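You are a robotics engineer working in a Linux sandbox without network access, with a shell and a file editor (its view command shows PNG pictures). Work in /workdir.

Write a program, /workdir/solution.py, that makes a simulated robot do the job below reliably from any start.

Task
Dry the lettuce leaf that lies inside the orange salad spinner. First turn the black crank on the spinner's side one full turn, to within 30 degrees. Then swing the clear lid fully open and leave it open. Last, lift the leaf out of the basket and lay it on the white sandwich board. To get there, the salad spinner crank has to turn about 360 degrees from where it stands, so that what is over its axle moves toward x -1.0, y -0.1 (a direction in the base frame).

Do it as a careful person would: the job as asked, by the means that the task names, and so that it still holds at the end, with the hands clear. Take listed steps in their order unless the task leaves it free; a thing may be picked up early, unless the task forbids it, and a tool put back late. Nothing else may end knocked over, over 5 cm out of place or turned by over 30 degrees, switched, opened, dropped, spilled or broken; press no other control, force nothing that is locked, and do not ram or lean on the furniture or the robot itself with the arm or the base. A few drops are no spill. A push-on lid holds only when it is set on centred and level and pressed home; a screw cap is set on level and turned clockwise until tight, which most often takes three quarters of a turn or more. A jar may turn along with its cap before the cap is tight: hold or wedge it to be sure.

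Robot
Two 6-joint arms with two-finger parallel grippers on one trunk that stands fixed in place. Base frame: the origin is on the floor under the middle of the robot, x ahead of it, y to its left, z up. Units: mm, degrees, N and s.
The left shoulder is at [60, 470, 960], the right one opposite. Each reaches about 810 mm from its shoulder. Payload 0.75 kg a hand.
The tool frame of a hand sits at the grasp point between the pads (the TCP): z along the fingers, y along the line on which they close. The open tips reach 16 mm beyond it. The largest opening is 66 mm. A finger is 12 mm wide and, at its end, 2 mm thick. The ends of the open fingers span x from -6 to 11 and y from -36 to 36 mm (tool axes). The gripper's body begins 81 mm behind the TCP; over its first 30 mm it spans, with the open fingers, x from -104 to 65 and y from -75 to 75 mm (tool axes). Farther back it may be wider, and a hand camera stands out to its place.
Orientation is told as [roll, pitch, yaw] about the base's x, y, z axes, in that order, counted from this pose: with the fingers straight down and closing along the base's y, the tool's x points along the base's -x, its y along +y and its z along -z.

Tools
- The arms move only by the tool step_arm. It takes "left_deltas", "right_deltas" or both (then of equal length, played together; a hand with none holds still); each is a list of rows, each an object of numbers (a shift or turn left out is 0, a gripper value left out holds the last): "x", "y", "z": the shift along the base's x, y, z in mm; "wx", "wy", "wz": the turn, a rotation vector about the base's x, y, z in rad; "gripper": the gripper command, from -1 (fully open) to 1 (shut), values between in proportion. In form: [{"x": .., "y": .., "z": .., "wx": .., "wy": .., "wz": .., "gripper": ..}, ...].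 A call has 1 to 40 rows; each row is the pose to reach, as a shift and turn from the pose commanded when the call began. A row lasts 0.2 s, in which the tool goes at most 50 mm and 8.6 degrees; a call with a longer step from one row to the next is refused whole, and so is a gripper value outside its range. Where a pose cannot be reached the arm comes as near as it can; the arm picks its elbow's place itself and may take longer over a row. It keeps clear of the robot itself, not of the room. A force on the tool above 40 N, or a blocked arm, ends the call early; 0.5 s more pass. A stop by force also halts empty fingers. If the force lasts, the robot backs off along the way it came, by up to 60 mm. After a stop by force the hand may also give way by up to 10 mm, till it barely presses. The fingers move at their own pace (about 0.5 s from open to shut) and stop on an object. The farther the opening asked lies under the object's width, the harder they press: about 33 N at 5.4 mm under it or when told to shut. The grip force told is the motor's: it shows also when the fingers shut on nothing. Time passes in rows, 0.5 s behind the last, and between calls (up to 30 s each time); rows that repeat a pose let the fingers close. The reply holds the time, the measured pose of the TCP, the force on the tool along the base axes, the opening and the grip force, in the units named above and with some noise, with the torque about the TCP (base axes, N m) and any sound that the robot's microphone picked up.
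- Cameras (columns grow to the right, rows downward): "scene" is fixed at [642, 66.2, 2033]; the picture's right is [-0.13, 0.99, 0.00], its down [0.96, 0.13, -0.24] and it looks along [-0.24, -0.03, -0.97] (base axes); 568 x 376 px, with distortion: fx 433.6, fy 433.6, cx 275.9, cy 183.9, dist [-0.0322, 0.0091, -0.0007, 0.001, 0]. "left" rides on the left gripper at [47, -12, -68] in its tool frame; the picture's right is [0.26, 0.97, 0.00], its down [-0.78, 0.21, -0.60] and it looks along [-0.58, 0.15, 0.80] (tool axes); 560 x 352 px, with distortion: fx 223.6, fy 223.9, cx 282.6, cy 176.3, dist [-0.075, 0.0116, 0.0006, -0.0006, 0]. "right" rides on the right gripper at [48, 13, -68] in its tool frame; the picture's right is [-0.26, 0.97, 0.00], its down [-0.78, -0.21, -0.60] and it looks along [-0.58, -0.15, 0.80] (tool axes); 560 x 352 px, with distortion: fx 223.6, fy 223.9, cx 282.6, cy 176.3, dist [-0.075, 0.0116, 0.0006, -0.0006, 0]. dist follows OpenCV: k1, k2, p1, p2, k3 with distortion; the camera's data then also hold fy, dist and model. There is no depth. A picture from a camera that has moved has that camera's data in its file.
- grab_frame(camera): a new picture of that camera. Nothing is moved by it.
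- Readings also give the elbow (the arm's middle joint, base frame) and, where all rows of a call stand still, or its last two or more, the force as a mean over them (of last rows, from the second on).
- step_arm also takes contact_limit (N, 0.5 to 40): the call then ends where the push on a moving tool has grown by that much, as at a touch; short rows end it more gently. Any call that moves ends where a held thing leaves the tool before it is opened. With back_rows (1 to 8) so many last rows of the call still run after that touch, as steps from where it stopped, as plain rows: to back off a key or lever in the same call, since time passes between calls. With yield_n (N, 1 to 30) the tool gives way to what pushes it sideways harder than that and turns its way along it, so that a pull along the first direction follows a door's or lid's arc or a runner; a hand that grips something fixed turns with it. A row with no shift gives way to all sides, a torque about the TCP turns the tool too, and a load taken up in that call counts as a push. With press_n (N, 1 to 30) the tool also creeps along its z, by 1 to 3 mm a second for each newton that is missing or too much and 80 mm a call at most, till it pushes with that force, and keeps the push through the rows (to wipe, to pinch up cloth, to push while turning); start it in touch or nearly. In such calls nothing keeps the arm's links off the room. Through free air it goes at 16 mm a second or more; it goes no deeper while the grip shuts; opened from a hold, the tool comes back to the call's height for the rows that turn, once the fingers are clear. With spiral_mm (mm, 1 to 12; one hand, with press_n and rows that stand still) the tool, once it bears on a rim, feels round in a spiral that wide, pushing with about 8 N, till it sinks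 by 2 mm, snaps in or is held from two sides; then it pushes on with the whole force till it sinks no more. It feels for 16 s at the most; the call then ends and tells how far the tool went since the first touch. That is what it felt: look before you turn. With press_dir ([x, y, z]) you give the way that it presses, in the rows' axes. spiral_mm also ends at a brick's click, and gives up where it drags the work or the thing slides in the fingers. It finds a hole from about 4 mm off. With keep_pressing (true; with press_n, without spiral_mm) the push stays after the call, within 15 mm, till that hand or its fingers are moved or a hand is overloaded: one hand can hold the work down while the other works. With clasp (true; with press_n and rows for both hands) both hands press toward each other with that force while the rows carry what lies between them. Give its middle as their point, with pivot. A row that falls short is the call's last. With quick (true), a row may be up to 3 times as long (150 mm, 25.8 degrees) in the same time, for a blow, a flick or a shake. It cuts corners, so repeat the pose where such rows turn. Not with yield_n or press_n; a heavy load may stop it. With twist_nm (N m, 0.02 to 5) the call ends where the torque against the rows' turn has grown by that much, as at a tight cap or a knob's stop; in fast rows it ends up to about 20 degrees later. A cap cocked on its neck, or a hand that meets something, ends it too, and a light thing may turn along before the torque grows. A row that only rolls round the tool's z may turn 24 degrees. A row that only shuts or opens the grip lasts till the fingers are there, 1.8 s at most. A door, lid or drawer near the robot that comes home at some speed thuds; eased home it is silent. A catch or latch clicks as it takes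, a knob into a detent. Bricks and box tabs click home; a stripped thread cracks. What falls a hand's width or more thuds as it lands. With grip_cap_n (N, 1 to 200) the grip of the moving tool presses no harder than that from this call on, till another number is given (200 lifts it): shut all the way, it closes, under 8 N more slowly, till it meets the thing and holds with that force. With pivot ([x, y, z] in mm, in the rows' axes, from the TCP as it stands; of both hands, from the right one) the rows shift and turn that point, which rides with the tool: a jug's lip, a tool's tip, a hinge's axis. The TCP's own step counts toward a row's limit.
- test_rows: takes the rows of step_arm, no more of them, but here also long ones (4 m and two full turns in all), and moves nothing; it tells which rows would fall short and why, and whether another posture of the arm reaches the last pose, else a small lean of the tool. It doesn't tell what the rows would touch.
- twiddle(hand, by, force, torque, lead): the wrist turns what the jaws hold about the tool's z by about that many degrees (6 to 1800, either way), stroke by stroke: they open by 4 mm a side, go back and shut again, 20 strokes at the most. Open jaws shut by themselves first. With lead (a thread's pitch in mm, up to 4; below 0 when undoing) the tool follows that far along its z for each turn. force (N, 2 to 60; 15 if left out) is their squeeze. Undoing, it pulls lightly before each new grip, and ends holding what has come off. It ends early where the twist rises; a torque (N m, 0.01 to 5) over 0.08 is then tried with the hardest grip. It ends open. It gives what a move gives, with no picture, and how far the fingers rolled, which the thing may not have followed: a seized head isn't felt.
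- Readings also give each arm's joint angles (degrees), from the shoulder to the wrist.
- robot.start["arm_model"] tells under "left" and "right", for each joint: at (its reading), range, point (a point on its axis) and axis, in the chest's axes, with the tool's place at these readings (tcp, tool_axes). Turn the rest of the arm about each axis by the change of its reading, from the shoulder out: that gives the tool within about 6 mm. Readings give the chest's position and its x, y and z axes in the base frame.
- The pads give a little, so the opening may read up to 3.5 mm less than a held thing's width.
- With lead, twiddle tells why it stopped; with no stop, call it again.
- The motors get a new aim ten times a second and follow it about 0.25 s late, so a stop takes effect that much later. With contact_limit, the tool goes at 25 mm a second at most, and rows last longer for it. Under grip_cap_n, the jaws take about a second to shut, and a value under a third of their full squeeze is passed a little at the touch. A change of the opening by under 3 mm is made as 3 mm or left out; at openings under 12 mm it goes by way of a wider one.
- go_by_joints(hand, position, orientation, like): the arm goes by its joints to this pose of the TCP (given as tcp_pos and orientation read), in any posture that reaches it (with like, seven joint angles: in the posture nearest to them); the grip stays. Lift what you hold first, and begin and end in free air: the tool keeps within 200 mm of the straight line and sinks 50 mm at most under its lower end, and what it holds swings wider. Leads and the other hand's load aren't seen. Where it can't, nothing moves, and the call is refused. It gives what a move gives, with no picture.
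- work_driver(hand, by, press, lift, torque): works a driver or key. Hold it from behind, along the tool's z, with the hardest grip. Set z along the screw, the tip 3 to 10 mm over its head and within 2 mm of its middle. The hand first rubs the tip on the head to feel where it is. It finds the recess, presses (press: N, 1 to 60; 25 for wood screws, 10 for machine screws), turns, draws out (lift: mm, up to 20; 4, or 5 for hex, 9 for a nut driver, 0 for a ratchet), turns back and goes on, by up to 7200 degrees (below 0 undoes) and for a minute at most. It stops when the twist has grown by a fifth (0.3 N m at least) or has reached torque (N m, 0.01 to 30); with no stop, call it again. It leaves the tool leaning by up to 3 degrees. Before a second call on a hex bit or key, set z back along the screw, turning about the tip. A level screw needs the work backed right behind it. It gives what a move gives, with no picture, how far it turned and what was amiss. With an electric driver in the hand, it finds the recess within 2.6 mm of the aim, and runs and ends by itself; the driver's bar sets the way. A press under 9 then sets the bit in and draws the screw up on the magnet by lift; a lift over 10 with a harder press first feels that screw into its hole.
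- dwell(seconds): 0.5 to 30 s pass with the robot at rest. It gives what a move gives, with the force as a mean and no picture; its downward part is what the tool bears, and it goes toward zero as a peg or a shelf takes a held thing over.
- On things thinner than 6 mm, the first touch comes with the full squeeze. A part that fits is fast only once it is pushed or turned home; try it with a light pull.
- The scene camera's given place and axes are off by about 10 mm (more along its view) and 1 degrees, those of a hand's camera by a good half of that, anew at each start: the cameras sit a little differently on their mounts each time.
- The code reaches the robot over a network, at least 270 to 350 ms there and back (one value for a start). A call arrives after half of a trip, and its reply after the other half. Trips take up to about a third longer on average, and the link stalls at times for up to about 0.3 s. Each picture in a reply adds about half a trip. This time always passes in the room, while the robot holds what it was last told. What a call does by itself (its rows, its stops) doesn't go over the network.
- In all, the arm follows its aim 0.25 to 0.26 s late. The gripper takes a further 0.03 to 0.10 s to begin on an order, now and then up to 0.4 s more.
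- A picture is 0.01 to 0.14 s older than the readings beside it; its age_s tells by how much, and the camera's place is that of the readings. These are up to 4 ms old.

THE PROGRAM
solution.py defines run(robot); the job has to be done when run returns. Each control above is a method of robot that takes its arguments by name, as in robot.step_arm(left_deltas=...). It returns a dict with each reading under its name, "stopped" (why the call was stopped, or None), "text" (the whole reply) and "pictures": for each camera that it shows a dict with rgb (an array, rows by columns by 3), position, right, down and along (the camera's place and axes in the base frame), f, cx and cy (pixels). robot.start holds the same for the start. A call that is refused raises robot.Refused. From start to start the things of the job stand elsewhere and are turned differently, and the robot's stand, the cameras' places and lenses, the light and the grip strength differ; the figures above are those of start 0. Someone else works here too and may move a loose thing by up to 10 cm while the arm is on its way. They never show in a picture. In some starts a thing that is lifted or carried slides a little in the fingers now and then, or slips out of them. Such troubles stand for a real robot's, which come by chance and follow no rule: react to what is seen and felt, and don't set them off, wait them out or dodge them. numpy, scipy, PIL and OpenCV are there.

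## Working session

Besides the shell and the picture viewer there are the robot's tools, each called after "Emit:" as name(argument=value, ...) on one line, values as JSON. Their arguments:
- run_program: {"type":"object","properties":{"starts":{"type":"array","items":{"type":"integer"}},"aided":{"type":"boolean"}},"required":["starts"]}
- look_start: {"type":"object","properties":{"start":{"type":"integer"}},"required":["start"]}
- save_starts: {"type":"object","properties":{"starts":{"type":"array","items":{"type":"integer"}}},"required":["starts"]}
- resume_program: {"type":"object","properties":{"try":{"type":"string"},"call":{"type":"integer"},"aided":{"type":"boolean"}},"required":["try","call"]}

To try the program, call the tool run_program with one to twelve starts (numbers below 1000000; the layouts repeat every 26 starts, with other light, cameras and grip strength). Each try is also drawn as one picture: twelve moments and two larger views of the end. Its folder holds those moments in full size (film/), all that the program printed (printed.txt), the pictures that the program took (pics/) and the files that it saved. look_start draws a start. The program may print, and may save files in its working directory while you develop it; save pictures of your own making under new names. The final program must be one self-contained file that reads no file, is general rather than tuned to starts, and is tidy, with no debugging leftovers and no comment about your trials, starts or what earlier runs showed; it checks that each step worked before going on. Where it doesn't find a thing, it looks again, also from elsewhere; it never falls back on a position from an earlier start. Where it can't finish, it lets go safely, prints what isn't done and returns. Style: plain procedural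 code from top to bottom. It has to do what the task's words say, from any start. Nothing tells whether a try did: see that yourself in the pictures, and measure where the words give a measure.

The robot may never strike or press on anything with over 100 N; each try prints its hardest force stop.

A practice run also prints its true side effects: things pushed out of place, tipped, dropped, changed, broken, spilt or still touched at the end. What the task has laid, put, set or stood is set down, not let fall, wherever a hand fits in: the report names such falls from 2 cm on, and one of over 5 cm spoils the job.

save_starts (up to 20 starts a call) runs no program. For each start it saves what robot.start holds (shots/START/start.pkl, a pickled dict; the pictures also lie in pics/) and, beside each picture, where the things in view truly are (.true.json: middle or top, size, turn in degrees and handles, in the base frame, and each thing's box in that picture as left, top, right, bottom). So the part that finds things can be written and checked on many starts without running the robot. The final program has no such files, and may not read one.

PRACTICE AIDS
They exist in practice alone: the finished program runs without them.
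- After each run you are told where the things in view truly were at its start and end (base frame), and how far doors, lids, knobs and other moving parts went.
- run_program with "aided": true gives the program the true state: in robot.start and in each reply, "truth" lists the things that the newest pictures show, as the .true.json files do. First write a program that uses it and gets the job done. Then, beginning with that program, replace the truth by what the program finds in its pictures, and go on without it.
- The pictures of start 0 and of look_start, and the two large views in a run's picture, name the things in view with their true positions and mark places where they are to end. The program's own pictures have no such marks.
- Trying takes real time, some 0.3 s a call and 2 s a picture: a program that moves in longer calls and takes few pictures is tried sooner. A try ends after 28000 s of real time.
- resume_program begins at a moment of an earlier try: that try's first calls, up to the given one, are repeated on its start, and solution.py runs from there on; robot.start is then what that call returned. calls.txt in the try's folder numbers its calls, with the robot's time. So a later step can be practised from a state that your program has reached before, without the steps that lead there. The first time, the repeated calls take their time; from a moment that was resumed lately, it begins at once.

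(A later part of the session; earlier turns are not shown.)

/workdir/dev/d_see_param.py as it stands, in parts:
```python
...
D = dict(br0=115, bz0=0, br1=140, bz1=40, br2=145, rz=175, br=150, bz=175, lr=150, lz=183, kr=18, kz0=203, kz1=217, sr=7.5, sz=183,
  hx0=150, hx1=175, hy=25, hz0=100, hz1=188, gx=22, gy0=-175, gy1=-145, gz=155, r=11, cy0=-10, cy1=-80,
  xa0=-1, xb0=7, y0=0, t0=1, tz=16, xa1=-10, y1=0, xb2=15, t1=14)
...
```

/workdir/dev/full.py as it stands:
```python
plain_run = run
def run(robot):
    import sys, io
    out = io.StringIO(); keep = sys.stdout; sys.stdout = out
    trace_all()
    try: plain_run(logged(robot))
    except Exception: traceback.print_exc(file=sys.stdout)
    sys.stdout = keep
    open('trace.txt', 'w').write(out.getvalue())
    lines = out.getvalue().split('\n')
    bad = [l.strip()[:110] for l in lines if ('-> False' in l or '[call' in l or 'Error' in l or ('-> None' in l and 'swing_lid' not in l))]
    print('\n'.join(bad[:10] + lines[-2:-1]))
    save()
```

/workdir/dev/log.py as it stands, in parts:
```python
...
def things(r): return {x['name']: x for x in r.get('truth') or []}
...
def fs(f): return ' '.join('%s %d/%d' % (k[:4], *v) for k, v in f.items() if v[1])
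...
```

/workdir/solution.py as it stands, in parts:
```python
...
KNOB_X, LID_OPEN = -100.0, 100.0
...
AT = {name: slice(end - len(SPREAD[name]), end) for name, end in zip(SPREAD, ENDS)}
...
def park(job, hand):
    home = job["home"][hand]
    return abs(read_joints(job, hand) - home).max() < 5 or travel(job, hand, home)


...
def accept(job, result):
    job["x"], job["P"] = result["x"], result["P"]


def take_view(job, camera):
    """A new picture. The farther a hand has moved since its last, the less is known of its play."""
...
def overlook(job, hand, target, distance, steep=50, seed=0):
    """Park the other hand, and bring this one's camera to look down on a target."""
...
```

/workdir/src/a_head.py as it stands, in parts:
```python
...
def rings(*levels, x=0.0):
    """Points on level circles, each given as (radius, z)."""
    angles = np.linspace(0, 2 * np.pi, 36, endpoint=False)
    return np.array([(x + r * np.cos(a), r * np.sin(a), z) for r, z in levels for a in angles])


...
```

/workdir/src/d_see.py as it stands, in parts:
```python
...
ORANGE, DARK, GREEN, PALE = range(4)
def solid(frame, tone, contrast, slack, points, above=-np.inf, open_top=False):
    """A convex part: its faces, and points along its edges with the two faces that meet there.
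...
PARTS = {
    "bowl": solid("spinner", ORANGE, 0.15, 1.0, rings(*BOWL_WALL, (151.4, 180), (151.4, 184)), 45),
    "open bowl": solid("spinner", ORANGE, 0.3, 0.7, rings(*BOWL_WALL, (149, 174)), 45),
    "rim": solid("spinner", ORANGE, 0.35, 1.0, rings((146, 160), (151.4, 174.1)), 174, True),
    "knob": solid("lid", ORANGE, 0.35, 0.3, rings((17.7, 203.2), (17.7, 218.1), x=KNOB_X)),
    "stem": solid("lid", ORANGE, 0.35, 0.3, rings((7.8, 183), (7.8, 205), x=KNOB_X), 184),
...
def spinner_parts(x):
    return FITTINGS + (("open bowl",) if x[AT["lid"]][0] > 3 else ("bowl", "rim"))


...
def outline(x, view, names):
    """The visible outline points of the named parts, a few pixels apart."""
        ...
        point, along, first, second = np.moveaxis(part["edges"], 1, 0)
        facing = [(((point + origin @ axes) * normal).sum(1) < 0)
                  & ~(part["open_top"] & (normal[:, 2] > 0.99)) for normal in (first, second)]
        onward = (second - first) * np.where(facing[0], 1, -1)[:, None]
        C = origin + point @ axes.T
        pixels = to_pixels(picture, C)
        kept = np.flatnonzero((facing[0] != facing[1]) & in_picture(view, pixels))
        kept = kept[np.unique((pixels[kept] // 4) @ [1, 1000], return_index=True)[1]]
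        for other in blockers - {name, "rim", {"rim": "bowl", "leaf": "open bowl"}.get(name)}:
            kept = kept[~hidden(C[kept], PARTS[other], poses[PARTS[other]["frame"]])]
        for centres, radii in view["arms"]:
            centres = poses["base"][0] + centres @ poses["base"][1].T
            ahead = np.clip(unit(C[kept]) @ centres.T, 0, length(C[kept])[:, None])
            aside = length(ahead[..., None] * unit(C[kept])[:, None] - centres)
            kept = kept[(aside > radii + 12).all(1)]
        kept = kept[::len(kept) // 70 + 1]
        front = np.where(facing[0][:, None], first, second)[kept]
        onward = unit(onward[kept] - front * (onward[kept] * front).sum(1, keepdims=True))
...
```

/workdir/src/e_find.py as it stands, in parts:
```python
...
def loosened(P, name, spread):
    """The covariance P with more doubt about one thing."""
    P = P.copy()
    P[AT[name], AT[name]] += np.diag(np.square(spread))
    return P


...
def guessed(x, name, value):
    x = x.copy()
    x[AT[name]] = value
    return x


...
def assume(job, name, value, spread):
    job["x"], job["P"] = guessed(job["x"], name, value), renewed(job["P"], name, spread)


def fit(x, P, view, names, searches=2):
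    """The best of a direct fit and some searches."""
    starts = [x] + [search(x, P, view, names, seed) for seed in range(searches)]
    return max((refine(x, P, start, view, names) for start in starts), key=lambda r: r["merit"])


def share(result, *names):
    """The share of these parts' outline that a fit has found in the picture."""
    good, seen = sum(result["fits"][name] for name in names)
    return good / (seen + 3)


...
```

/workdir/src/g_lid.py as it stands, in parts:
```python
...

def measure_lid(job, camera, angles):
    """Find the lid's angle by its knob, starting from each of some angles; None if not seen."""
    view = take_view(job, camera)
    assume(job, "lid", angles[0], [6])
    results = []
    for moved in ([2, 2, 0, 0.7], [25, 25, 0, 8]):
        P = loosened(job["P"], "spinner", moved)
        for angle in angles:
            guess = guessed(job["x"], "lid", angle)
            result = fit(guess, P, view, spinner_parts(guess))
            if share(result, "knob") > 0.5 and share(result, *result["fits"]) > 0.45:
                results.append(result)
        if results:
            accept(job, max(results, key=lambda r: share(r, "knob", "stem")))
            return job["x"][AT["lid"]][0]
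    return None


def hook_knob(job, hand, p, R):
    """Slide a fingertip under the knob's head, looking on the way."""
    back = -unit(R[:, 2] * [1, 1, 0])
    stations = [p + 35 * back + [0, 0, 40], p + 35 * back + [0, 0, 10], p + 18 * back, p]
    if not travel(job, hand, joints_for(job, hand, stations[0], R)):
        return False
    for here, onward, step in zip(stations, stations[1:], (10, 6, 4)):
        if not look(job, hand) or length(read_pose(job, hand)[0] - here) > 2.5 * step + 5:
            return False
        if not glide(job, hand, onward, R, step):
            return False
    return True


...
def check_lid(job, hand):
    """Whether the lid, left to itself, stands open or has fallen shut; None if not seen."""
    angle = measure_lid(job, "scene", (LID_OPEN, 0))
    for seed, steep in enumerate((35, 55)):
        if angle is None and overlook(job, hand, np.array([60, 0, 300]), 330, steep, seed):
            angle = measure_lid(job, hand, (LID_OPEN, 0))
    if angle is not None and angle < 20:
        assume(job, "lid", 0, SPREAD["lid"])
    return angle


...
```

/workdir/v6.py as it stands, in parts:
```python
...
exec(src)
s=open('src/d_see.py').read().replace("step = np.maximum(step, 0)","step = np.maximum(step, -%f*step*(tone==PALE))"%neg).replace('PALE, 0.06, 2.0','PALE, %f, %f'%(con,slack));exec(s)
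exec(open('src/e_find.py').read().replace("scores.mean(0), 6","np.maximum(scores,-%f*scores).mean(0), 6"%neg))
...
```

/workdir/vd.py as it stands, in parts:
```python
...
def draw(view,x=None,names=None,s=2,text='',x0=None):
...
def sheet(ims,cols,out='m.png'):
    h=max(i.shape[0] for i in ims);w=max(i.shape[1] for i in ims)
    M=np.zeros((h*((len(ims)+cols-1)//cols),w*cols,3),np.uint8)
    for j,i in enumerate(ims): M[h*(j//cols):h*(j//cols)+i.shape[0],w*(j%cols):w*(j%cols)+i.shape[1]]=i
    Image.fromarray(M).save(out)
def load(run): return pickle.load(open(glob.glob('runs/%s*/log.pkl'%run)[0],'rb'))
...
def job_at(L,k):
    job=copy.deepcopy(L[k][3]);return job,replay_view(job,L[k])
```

View /workdir/m1.png

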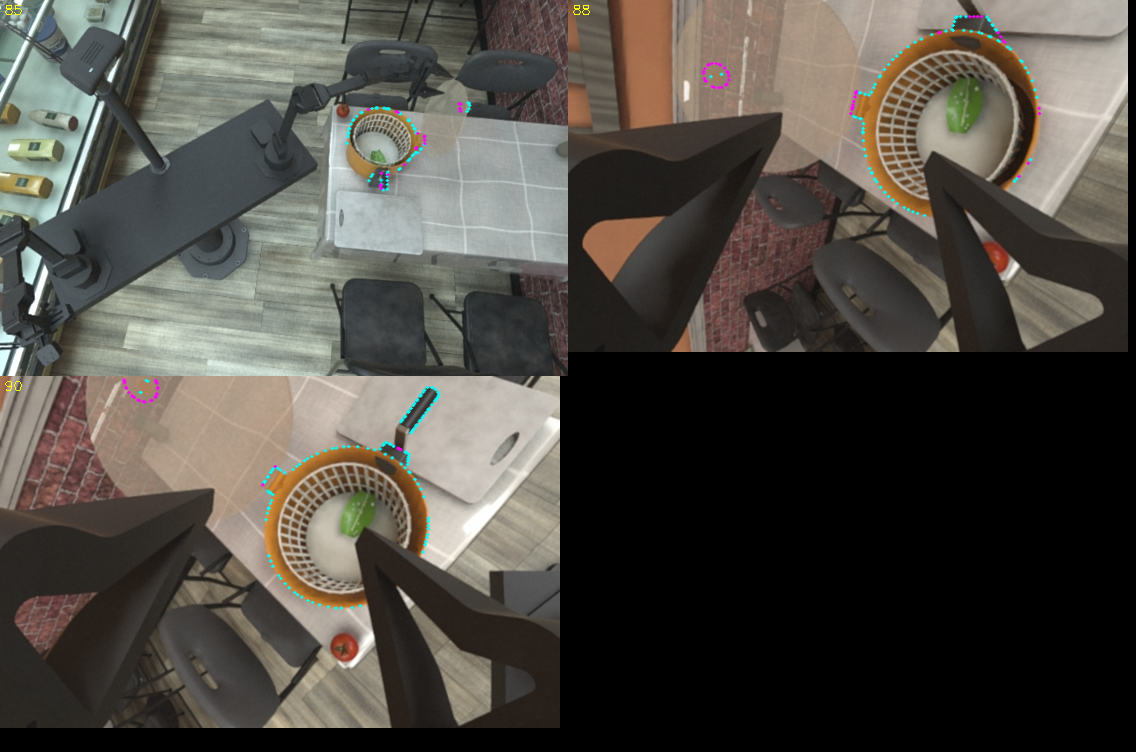

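View /workdir/m.png

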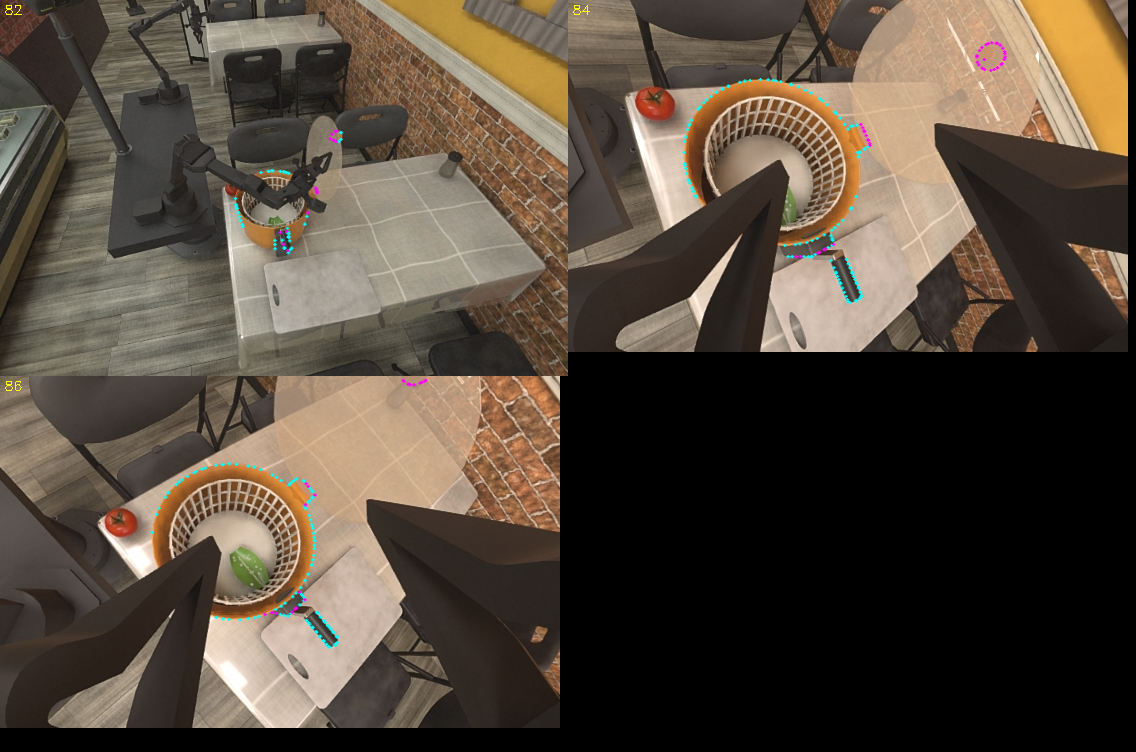

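```bash
cd /workdir && python3 - <<'E'
import re
s=open('src/d_see.py').read()
s=s.replace('''    "knob": solid("lid"''','''    "disc": solid("lid", ORANGE, 0.1, 1.0, rings((151.4, 177), (151.4, 184))),
    "knob": solid("lid"''')
s=s.replace('''        for other in blockers - {name, "rim", {"rim": "bowl", "leaf": "open bowl"}.get(name)}:
''','''        clear = {name, "rim", {"rim": "bowl", "leaf": "open bowl"}.get(name)}
        for other in blockers - clear - (set() if part["frame"] == "lid" else {"disc"}):
''')
open('src/d_see.py','w').write(s)
E
cat > l1.py <<'E'
exec(open('vd.py').read())
from multiprocessing import Pool
def go(run):
    L=load(run);T={};out=[];ims=[]
    for k,e in enumerate(L):
        T.update(things(e[1]))
        if e[0]!='grab_frame' or 'salad spinner lid' not in T: continue
        tl=T['salad spinner lid']['now']
        if tl<5: continue
        job,v=job_at(L,k)
        a0=100 if tl>90 else round(tl)
        assume(job,'lid',a0,[6]);P=loosened(job['P'],'spinner',[2,2,0,.7]);x=job['x']
        names=spinner_parts(x)+('disc',)
        r=fit(x,P,v,names)
        if r['fits']['disc'][1]<15: continue
        out.append('%s #%d %s true %.1f est %.1f  %s'%(run,k,v['camera'],tl,r['x'][5],fs(r['fits'])))
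        ims.append(draw(v,r['x'],names,1,'%s %d'%(run,k)))
    return out,ims
if __name__=='__main__':
    runs=sys.argv[1:]
    R=Pool(2).map(go,runs)
    for o,i in R: print('\n'.join(o))
    sheet([i for o,ims in R for i in ims[:3]],3)
E
export OMP_NUM_THREADS=1 OPENBLAS_NUM_THREADS=1; python3 l1.py 020_start34 020_start5 020_start0 019_start9 019_start13
```

```text
020_start34 #80 left true 12.3 est 12.4  knob 65/66 stem 10/10 hing 22/23 gear 0/11 hand 0/7 open 38/54 disc 18/43
020_start34 #82 left true 48.9 est 49.1  knob 40/43 stem 19/19 hing 21/22 gear 12/18 hand 39/45 open 47/62 disc 25/53
020_start34 #85 scene true 99.7 est 100.4  knob 3/3 hing 6/10 gear 3/6 hand 7/10 open 36/41 disc 27/50
020_start34 #88 left true 99.7 est 96.5  hing 8/17 gear 16/26 open 63/66 disc 36/48
020_start34 #90 left true 99.7 est 97.7  hing 16/18 gear 12/15 hand 33/34 open 55/56 disc 25/44
020_start5 #77 right true 12.0 est 12.0  knob 67/67 stem 6/6 hing 19/19 open 32/49 disc 21/47
020_start5 #79 right true 47.6 est 47.7  knob 46/48 stem 15/16 hing 19/22 gear 2/2 open 45/60 disc 34/56
020_start5 #82 scene true 99.3 est 100.5  knob 3/3 hing 0/4 gear 8/9 hand 8/13 open 21/22 disc 23/43
020_start5 #84 right true 99.3 est 98.0  hing 10/17 gear 12/19 hand 31/31 open 61/61 disc 32/56
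020_start5 #86 right true 99.3 est 97.5  hing 13/18 gear 11/18 hand 27/27 open 55/55 disc 26/44
020_start0 #66 left true 12.0 est 12.1  knob 66/68 stem 5/5 gear 0/2 hand 0/21 open 38/55 disc 32/45
020_start0 #68 left true 47.9 est 48.0  knob 31/49 stem 12/17 hing 17/23 gear 1/6 hand 2/21 open 22/41 disc 11/48
020_start0 #71 scene true 100.0 est 100.2  knob 13/13 hing 6/16 gear 5/9 hand 15/16 open 50/51 disc 24/38
020_start0 #75 scene true 100.0 est 100.2  knob 13/13 hing 6/16 gear 5/9 hand 15/16 open 50/51 disc 25/43
020_start0 #77 scene true 100.0 est 100.2  knob 13/13 hing 6/16 gear 5/9 hand 15/16 open 41/41 disc 27/43
020_start0 #78 left true 100.0 est 99.1  hing 24/40 hand 0/21 open 38/38 disc 10/27
020_start0 #90 scene true 100.0 est 100.1  knob 13/13 hing 8/16 gear 5/9 hand 15/16 open 49/49 disc 27/43
020_start0 #95 scene true 100.0 est 100.1  knob 13/13 hing 6/16 gear 5/9 hand 15/16 open 51/51 disc 26/43
020_start0 #97 scene true 100.0 est 100.1  knob 13/13 hing 7/16 gear 5/9 hand 15/16 open 50/50 disc 24/43
020_start0 #98 right true 100.0 est 97.1  hing 9/16 gear 9/16 hand 52/52 open 48/52 disc 15/45
020_start0 #100 scene true 100.0 est 100.1  knob 13/13 hing 7/16 gear 5/9 hand 15/16 open 50/51 disc 23/43
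020_start0 #102 scene true 100.0 est 100.1  knob 13/13 hing 7/16 gear 4/9 hand 15/16 open 50/50 disc 24/43
020_start0 #115 scene true 100.0 est 100.0  knob 13/13 hing 7/16 gear 2/9 hand 16/16 open 50/50 disc 23/43
020_start0 #120 scene true 100.0 est 100.0  knob 13/13 hing 6/16 gear 5/9 hand 15/16 open 51/51 disc 25/43
019_start9 #84 left true 12.5 est 12.5  knob 44/52 stem 7/7 gear 0/3 hand 0/12 open 38/51 disc 31/62
019_start9 #86 left true 47.9 est 47.9  knob 36/52 stem 18/18 hing 20/22 gear 7/13 hand 13/27 open 31/47 disc 32/67
019_start9 #89 scene true 98.9 est 98.8  knob 9/9 hing 1/12 gear 4/6 hand 17/17 open 64/69 disc 24/42
019_start9 #91 scene true 98.9 est 98.7  knob 9/9 hing 0/12 gear 4/6 hand 17/17 open 37/41 disc 27/44
019_start9 #94 scene true 98.9 est 98.8  knob 9/9 hing 1/12 gear 4/6 hand 17/17 open 56/64 disc 24/43
019_start9 #95 left true 98.9 est 97.5  hing 16/22 hand 0/23 open 41/41 disc 15/48
019_start9 #106 scene true 98.9 est 98.7  knob 9/9 hing 1/12 gear 4/6 hand 16/17 open 36/41 disc 25/44
019_start9 #111 scene true 98.9 est 98.7  knob 9/9 hing 1/12 gear 4/6 hand 17/17 open 37/41 disc 25/44
019_start13 #56 right true 11.6 est 11.8  knob 65/65 stem 5/5 open 37/51 disc 30/49
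019_start13 #58 right true 47.9 est 48.1  knob 45/52 stem 14/14 hing 17/23 open 34/51 disc 42/68
019_start13 #61 scene true 99.9 est 100.4  knob 7/7 hing 7/13 gear 2/12 hand 21/21 open 52/53 disc 34/44
019_start13 #63 scene true 99.9 est 100.4  knob 7/7 hing 7/13 gear 2/11 hand 21/21 open 49/51 disc 38/51
019_start13 #65 scene true 99.9 est 100.4  knob 7/7 hing 6/13 gear 6/12 hand 21/21 open 41/41 disc 40/51
019_start13 #78 scene true 99.9 est 100.4  knob 7/7 hing 7/13 gear 2/11 hand 20/21 open 54/54 disc 39/50
019_start13 #83 scene true 99.9 est 100.4  knob 7/7 hing 7/13 gear 2/11 hand 21/21 open 51/51 disc 40/51
```

View /workdir/m.png

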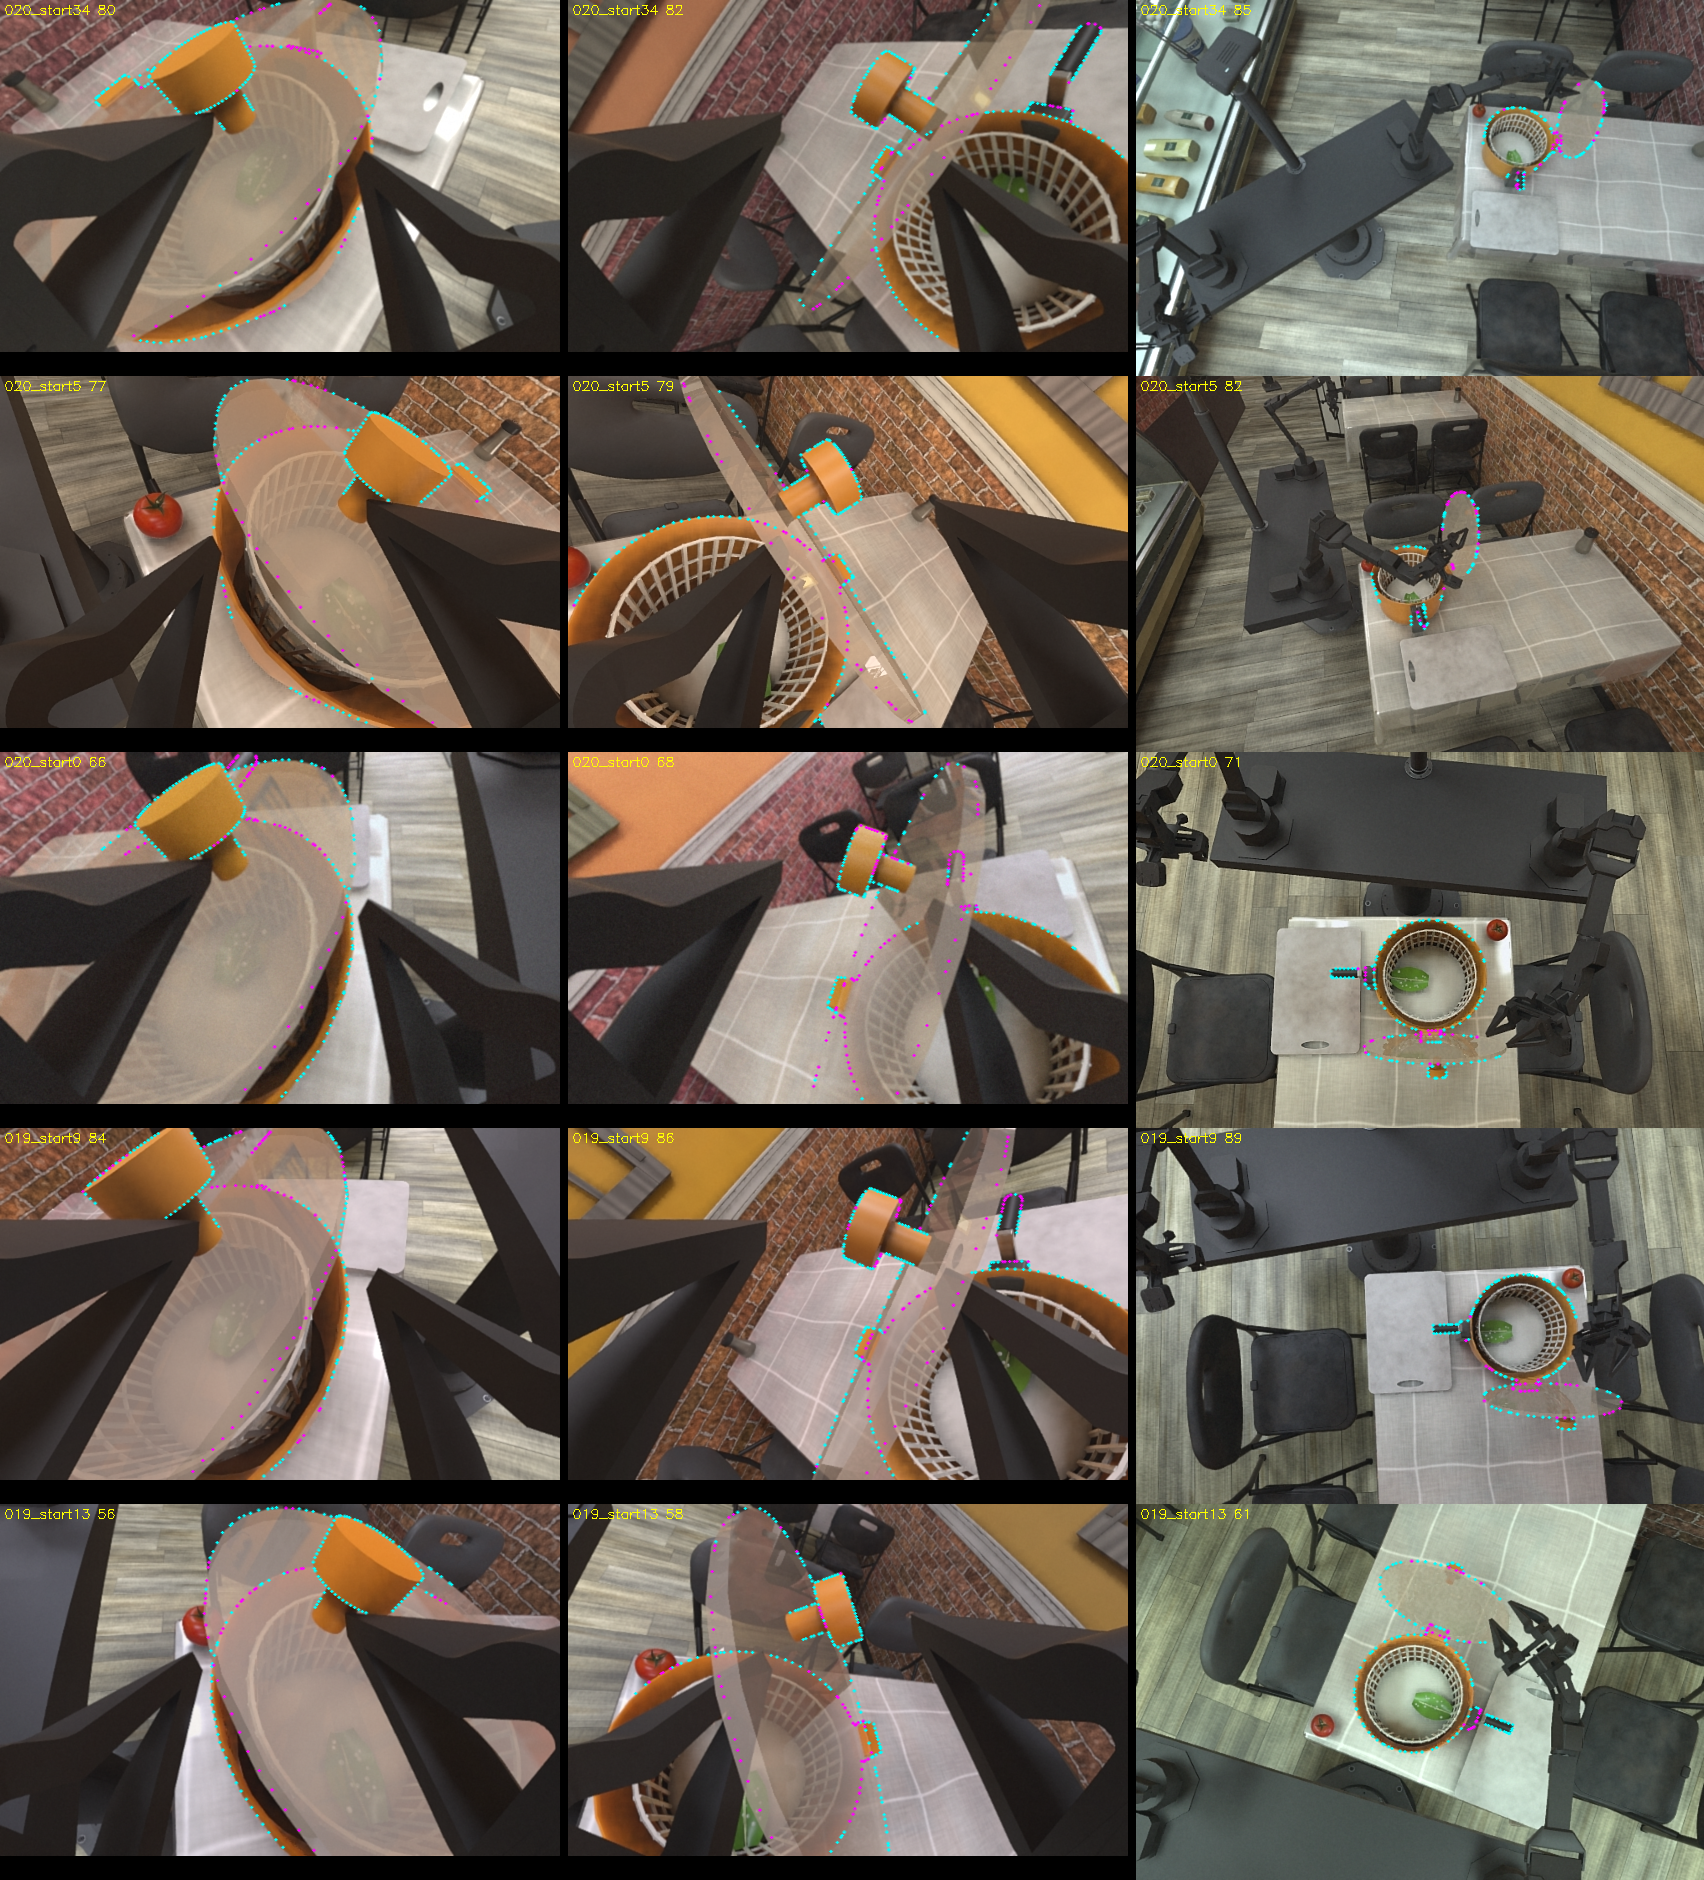

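```bash
cd /workdir && cat > l2.py <<'E'
exec(open('vd.py').read())
from multiprocessing import Pool
V=[]
for run in '020_start34 020_start5 020_start0 019_start9 019_start13 020_start14'.split():
    L=load(run);T={};ns=0
    for k,e in enumerate(L):
        T.update(things(e[1]))
        if e[0]!='grab_frame' or 'salad spinner lid' not in T: continue
        tl=T['salad spinner lid']['now']
        if tl<5: continue
        job,v=job_at(L,k)
        if v['camera']=='scene':
            ns+=1
            if ns>1: continue
        assume(job,'lid',tl,[6])
        if (outline(job['x'],v,('disc',))['name']).size<20: continue
        V.append((job,v,tl))
def go(a):
    r0,z0,r1,z1=a
    PARTS['disc']=solid('lid',ORANGE,.1,1.,rings((r0,z0),(r1,z1)))
    S=[];D=[]
    for job,v,tl in V:
        x=job['x'];r=fit(x,loosened(job['P'],'spinner',[2,2,0,.7]),v,spinner_parts(x)+('disc',),0)
        S.append(share(r,'disc'))
        if r['fits']['knob'][1]<5: D.append(r['x'][5]-tl)
    return a,np.mean(S),np.min(S),np.round(D,1)
if __name__=='__main__':
    print(len(V))
    for r in Pool(2).map(go,[(r,z0,r,z1) for r in (149.5,151.4,153.5) for z0 in (165,169,173) for z1 in (183,185)]): print(r[0],'%.2f %.2f'%r[1:3],r[3])
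E
export OMP_NUM_THREADS=1 OPENBLAS_NUM_THREADS=1; python3 l2.py
```

```text
25
(149.5, 165, 149.5, 183) 0.40 0.22 [0.8 1.9 4.9 1.1 2.5 3.7 0.5 2.4 2.2]
(149.5, 165, 149.5, 185) 0.41 0.22 [0.8 2.  5.  1.1 2.5 4.4 0.5 2.3 2.2]
(149.5, 169, 149.5, 183) 0.42 0.22 [ 0.8  0.   2.5  1.1  0.8  3.  -1.   0.8  0.5]
(149.5, 169, 149.5, 185) 0.44 0.22 [ 0.8  0.3  2.4  1.   0.8  3.3 -1.   0.6  0.5]
(149.5, 173, 149.5, 183) 0.46 0.20 [ 0.7 -2.9 -0.7  1.2 -0.7 -0.7 -2.1 -2.1 -1.3]
(149.5, 173, 149.5, 185) 0.48 0.25 [ 0.7 -3.  -0.7  1.1 -1.  -0.1 -2.1 -1.3 -1.3]
(151.4, 165, 151.4, 183) 0.42 0.19 [ 0.8  3.5  5.6  1.2  3.4  5.  -8.4  3.9  3.8]
(151.4, 165, 151.4, 185) 0.42 0.17 [ 0.7  3.4  4.4  1.   3.4  5.1 -8.4  2.9  3.8]
(151.4, 169, 151.4, 183) 0.46 0.25 [0.8 2.  4.5 1.1 1.6 4.2 1.7 1.6 2.1]
(151.4, 169, 151.4, 185) 0.46 0.28 [0.7 2.  4.5 1.  1.7 4.2 1.7 1.6 2.1]
(151.4, 173, 151.4, 183) 0.51 0.23 [ 0.8 -0.5  1.3  1.1  0.5  1.1  0.9 -0.2  0.2]
(151.4, 173, 151.4, 185) 0.52 0.23 [ 0.7 -0.4  1.   1.   0.4  0.8  0.9  0.   0.2]
(153.5, 165, 153.5, 183) 0.40 0.15 [ 0.7  4.   7.3  1.1  4.   6.5 -5.   5.2 -3.4]
(153.5, 165, 153.5, 185) 0.34 0.10 [ 0.5  4.1  7.6  1.   3.9  6.2 -5.   5.4 -3.5]
(153.5, 169, 153.5, 183) 0.43 0.11 [ 0.7  4.4  6.2  1.   2.8  5.7 -7.5  2.7  3.1]
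(153.5, 169, 153.5, 185) 0.36 0.11 [ 0.5  4.6  6.4  0.9  2.8  4.5 -7.5  2.8  3.1]
(153.5, 173, 153.5, 183) 0.47 0.07 [ 0.7  2.7  3.1  1.   1.5  2.5 -0.4  1.3  1.3]
(153.5, 173, 153.5, 185) 0.39 0.07 [ 0.5  2.5  3.2  0.9  1.6  2.9 -0.4  1.3  1.3]
```

```bash
cd /workdir && sed -i 's/rings((151.4, 177), (151.4, 184))/rings((151.4, 174), (151.4, 185))/' src/d_see.py && cat > l3.py <<'E'
exec(open('vd.py').read())
from multiprocessing import Pool
def go(run):
    L=load(run);T={};out=[];n=0
    for k,e in enumerate(L):
        T.update(things(e[1]))
        if e[0]!='grab_frame' or 'salad spinner lid' not in T or not e[3] or not e[3]['x'][0]: continue
        tl=T['salad spinner lid']['now']
        if 1<tl<95: continue
        n+=1
        if tl<1 and n%3: continue
        job,v=job_at(L,k)
        assume(job,'lid',100,[6]);P=loosened(job['P'],'spinner',[2,2,0,.7])
        x=job['x'];r=fit(x,P,v,spinner_parts(x)+('disc',))
        x=guessed(x,'lid',0);r0=fit(x,P,v,spinner_parts(x))
        out.append((run,k,v['camera'],round(tl),share(r,'disc'),share(r,'knob'),r['x'][5],share(r0,'knob'),r0['fits']['knob'][1],r0['x'][5],r['fits']['disc'][1]))
    return out
if __name__=='__main__':
    R=sum(Pool(2).map(go,'020_start34 020_start5 020_start0 019_start9 019_start13 020_start14'.split()),[])
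    for r in sorted(R,key=lambda r:(r[3]>50,r[4])): 
        if r[3]>50 or r[4]>.15 or r[5]>.15: print('%s %d %s T%d: disc %.2f knob %.2f at %.1f | shut knob %.2f/%d at %.1f  n %d'%r)
    print(len(R))
E
export OMP_NUM_THREADS=1 OPENBLAS_NUM_THREADS=1; python3 l3.py
```

```text
019_start9 19 right T0: disc 0.16 knob 0.00 at 96.4 | shut knob 0.00/0 at 0.0  n 67
019_start9 61 left T0: disc 0.16 knob 0.00 at 94.2 | shut knob 0.00/0 at 0.0  n 46
020_start5 73 scene T0: disc 0.19 knob 0.00 at 101.9 | shut knob 0.73/8 at -0.2  n 59
020_start14 21 right T0: disc 0.22 knob 0.00 at 100.5 | shut knob 0.65/17 at -0.0  n 43
020_start14 52 right T0: disc 0.24 knob 0.00 at 97.1 | shut knob 0.00/0 at 0.0  n 46
019_start9 56 left T0: disc 0.31 knob 0.00 at 96.1 | shut knob 0.00/0 at 0.0  n 13
020_start0 81 left T100: disc 0.00 knob 0.00 at 100.0 | shut knob 0.00/0 at 0.0  n 0
020_start0 83 left T100: disc 0.00 knob 0.00 at 100.0 | shut knob 0.00/0 at 0.0  n 0
020_start0 85 left T100: disc 0.00 knob 0.00 at 100.0 | shut knob 0.00/0 at 0.0  n 0
020_start0 103 right T100: disc 0.00 knob 0.00 at 100.0 | shut knob 0.00/0 at 0.0  n 0
020_start0 106 right T100: disc 0.00 knob 0.00 at 100.0 | shut knob 0.00/0 at 0.0  n 0
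020_start0 108 right T100: disc 0.00 knob 0.00 at 100.0 | shut knob 0.00/0 at 0.0  n 0
020_start0 110 right T100: disc 0.00 knob 0.00 at 100.0 | shut knob 0.00/0 at 0.0  n 0
019_start9 97 left T99: disc 0.00 knob 0.00 at 100.0 | shut knob 0.00/0 at 0.0  n 0
019_start9 99 left T99: disc 0.00 knob 0.00 at 100.0 | shut knob 0.00/0 at 0.0  n 0
019_start9 101 left T99: disc 0.00 knob 0.00 at 100.0 | shut knob 0.00/0 at 0.0  n 0
019_start13 66 right T100: disc 0.00 knob 0.00 at 100.0 | shut knob 0.24/60 at -3.4  n 4
019_start13 68 right T100: disc 0.00 knob 0.00 at 100.0 | shut knob 0.00/0 at 0.0  n 0
019_start13 70 right T100: disc 0.00 knob 0.00 at 100.0 | shut knob 0.00/0 at 0.0  n 0
019_start13 72 right T100: disc 0.00 knob 0.00 at 100.0 | shut knob 0.00/0 at 0.0  n 0
020_start14 86 left T100: disc 0.00 knob 0.00 at 100.0 | shut knob 0.00/0 at 0.0  n 0
020_start14 88 left T100: disc 0.00 knob 0.00 at 100.0 | shut knob 0.00/0 at 0.0  n 0
020_start14 90 left T100: disc 0.00 knob 0.00 at 100.0 | shut knob 0.00/0 at 0.0  n 0
020_start14 92 left T100: disc 0.00 knob 0.00 at 100.0 | shut knob 0.00/0 at 0.0  n 0
020_start14 94 left T100: disc 0.00 knob 0.00 at 100.0 | shut knob 0.00/0 at 0.0  n 0
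020_start14 96 left T100: disc 0.00 knob 0.00 at 100.0 | shut knob 0.00/0 at 0.0  n 0
020_start14 98 left T100: disc 0.00 knob 0.00 at 100.0 | shut knob 0.00/0 at 0.0  n 0
019_start9 95 left T99: disc 0.31 knob 0.00 at 98.8 | shut knob 0.00/0 at 0.0  n 49
020_start0 78 left T100: disc 0.32 knob 0.00 at 100.4 | shut knob 0.33/9 at 1.8  n 25
020_start34 90 left T100: disc 0.43 knob 0.00 at 100.1 | shut knob 0.00/0 at 0.0  n 41
020_start0 98 right T100: disc 0.47 knob 0.00 at 99.0 | shut knob 0.15/30 at 10.3  n 42
020_start0 75 scene T100: disc 0.51 knob 0.82 at 100.1 | shut knob 0.06/15 at 1.2  n 42
020_start0 77 scene T100: disc 0.51 knob 0.82 at 100.1 | shut knob 0.00/1 at 0.0  n 42
020_start0 90 scene T100: disc 0.51 knob 0.75 at 100.1 | shut knob 0.00/13 at 0.5  n 42
020_start0 95 scene T100: disc 0.52 knob 0.82 at 100.1 | shut knob 0.00/14 at 0.6  n 43
020_start0 97 scene T100: disc 0.52 knob 0.82 at 100.0 | shut knob 0.06/13 at 0.7  n 43
020_start0 100 scene T100: disc 0.52 knob 0.81 at 100.0 | shut knob 0.00/14 at 0.7  n 43
020_start0 102 scene T100: disc 0.52 knob 0.82 at 100.0 | shut knob 0.00/14 at 0.4  n 43
020_start0 115 scene T100: disc 0.52 knob 0.76 at 100.0 | shut knob 0.00/14 at 0.8  n 43
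020_start0 120 scene T100: disc 0.52 knob 0.81 at 100.0 | shut knob 0.00/14 at 0.5  n 43
020_start34 85 scene T100: disc 0.54 knob 0.50 at 100.4 | shut knob 0.00/8 at -0.3  n 53
020_start5 84 right T99: disc 0.54 knob 0.00 at 99.4 | shut knob 0.05/18 at -0.9  n 53
020_start5 82 scene T99: disc 0.54 knob 0.50 at 100.4 | shut knob 0.00/0 at 0.0  n 43
019_start9 94 scene T99: disc 0.55 knob 0.73 at 98.7 | shut knob 0.00/6 at 0.1  n 41
020_start5 86 right T99: disc 0.55 knob 0.00 at 99.4 | shut knob 0.00/0 at 0.0  n 48
020_start14 83 left T100: disc 0.56 knob 0.00 at 100.2 | shut knob 0.00/0 at 0.0  n 6
019_start9 89 scene T99: disc 0.56 knob 0.73 at 98.7 | shut knob 0.12/14 at 4.1  n 40
019_start9 106 scene T99: disc 0.57 knob 0.73 at 98.7 | shut knob 0.06/14 at 2.3  n 41
019_start9 111 scene T99: disc 0.57 knob 0.73 at 98.7 | shut knob 0.06/13 at 3.6  n 41
020_start0 71 scene T100: disc 0.57 knob 0.81 at 100.1 | shut knob 0.06/13 at 1.4  n 37
019_start9 91 scene T99: disc 0.60 knob 0.73 at 98.7 | shut knob 0.12/13 at 3.5  n 42
020_start14 79 scene T100: disc 0.62 knob 0.81 at 99.8 | shut knob 0.20/7 at -0.5  n 44
020_start14 103 scene T100: disc 0.62 knob 0.81 at 99.7 | shut knob 0.06/14 at -0.7  n 44
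020_start34 88 left T100: disc 0.65 knob 0.00 at 98.9 | shut knob 0.00/28 at 0.0  n 51
020_start14 75 scene T100: disc 0.67 knob 0.75 at 99.9 | shut knob 0.00/14 at -0.3  n 40
020_start14 82 scene T100: disc 0.69 knob 0.80 at 99.8 | shut knob 0.00/9 at -0.4  n 45
020_start14 109 scene T100: disc 0.70 knob 0.81 at 99.8 | shut knob 0.07/12 at -1.1  n 43
019_start13 61 scene T100: disc 0.75 knob 0.70 at 100.4 | shut knob 0.11/16 at -2.4  n 41
019_start13 63 scene T100: disc 0.77 knob 0.70 at 100.3 | shut knob 0.11/16 at -3.0  n 49
019_start13 65 scene T100: disc 0.77 knob 0.70 at 100.4 | shut knob 0.00/0 at 0.0  n 49
019_start13 78 scene T100: disc 0.78 knob 0.70 at 100.4 | shut knob 0.17/9 at -2.6  n 48
019_start13 83 scene T100: disc 0.80 knob 0.70 at 100.4 | shut knob 0.16/16 at -3.0  n 48
116
```

```bash
cd /workdir && python3 - <<'E'
s=open('src/g_lid.py').read()
a=s.index('\n\n\n\ndef measure_lid');b=s.index('def hook_knob')
s=s[:a]+'''

def measure_lid(job, camera, angles):
    """The lid's angle by its knob or its disc, starting from each of some angles, or None."""
    view = take_view(job, camera)
    assume(job, "lid", angles[0], [6])
    results = []
    for moved in ([2, 2, 0, 0.7], [25, 25, 0, 8]):
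        P = loosened(job["P"], "spinner", moved)
        for angle in angles:
            guess = guessed(job["x"], "lid", angle)
            names = spinner_parts(guess)
            result = fit(guess, P, view, names + ("disc",) * (angle > 30))
            proof = max(share(result, "knob"), angle > 30 and share(result, "disc") + 0.1)
            if proof > 0.5 and share(result, *names) > 0.4:
                results.append((proof, result))
        if results:
            accept(job, max(results, key=lambda pair: pair[0])[1])
            return job["x"][AT["lid"]][0]
    return None


'''+s[b:]
s=s.replace('''    for seed, steep in enumerate((35, 55)):
        if angle is None and overlook(job, hand, np.array([60, 0, 300]), 330, steep, seed):
            angle = measure_lid(job, hand, (LID_OPEN, 0))
''','''    for seed, (height, steep) in enumerate(((300, 35), (200, 55), (330, 20))):
        if angle is None and overlook(job, hand, np.array([60, 0, height]), 330, steep, seed):
            angle = measure_lid(job, hand, (LID_OPEN, 0))
    if angle is None and park(job, hand):
        angle = measure_lid(job, "scene", (LID_OPEN, 0))
''')
s=s.replace('names + ("disc",) * (angle > 30))','names + ("disc",) if angle > 30 else names)')
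open('src/g_lid.py','w').write(s)
E
sed -n 62,90p src/g_lid.py; cat src/*.py dev/log.py dev/full.py > solution.py
```

```text
            return hand, choices[k]
    return None


def measure_lid(job, camera, angles):
    """The lid's angle by its knob or its disc, starting from each of some angles, or None."""
    view = take_view(job, camera)
    assume(job, "lid", angles[0], [6])
    results = []
    for moved in ([2, 2, 0, 0.7], [25, 25, 0, 8]):
        P = loosened(job["P"], "spinner", moved)
        for angle in angles:
            guess = guessed(job["x"], "lid", angle)
            names = spinner_parts(guess)
            result = fit(guess, P, view, names + ("disc",) if angle > 30 else names)
            proof = max(share(result, "knob"), angle > 30 and share(result, "disc") + 0.1)
            if proof > 0.5 and share(result, *names) > 0.4:
                results.append((proof, result))
        if results:
            accept(job, max(results, key=lambda pair: pair[0])[1])
            return job["x"][AT["lid"]][0]
    return None


def hook_knob(job, hand, p, R):
    """Slide a fingertip under the knob's head, looking on the way."""
    back = -unit(R[:, 2] * [1, 1, 0])
    stations = [p + 35 * back + [0, 0, 40], p + 35 * back + [0, 0, 10], p + 18 * back, p]
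    if not travel(job, hand, joints_for(job, hand, stations[0], R)):
```

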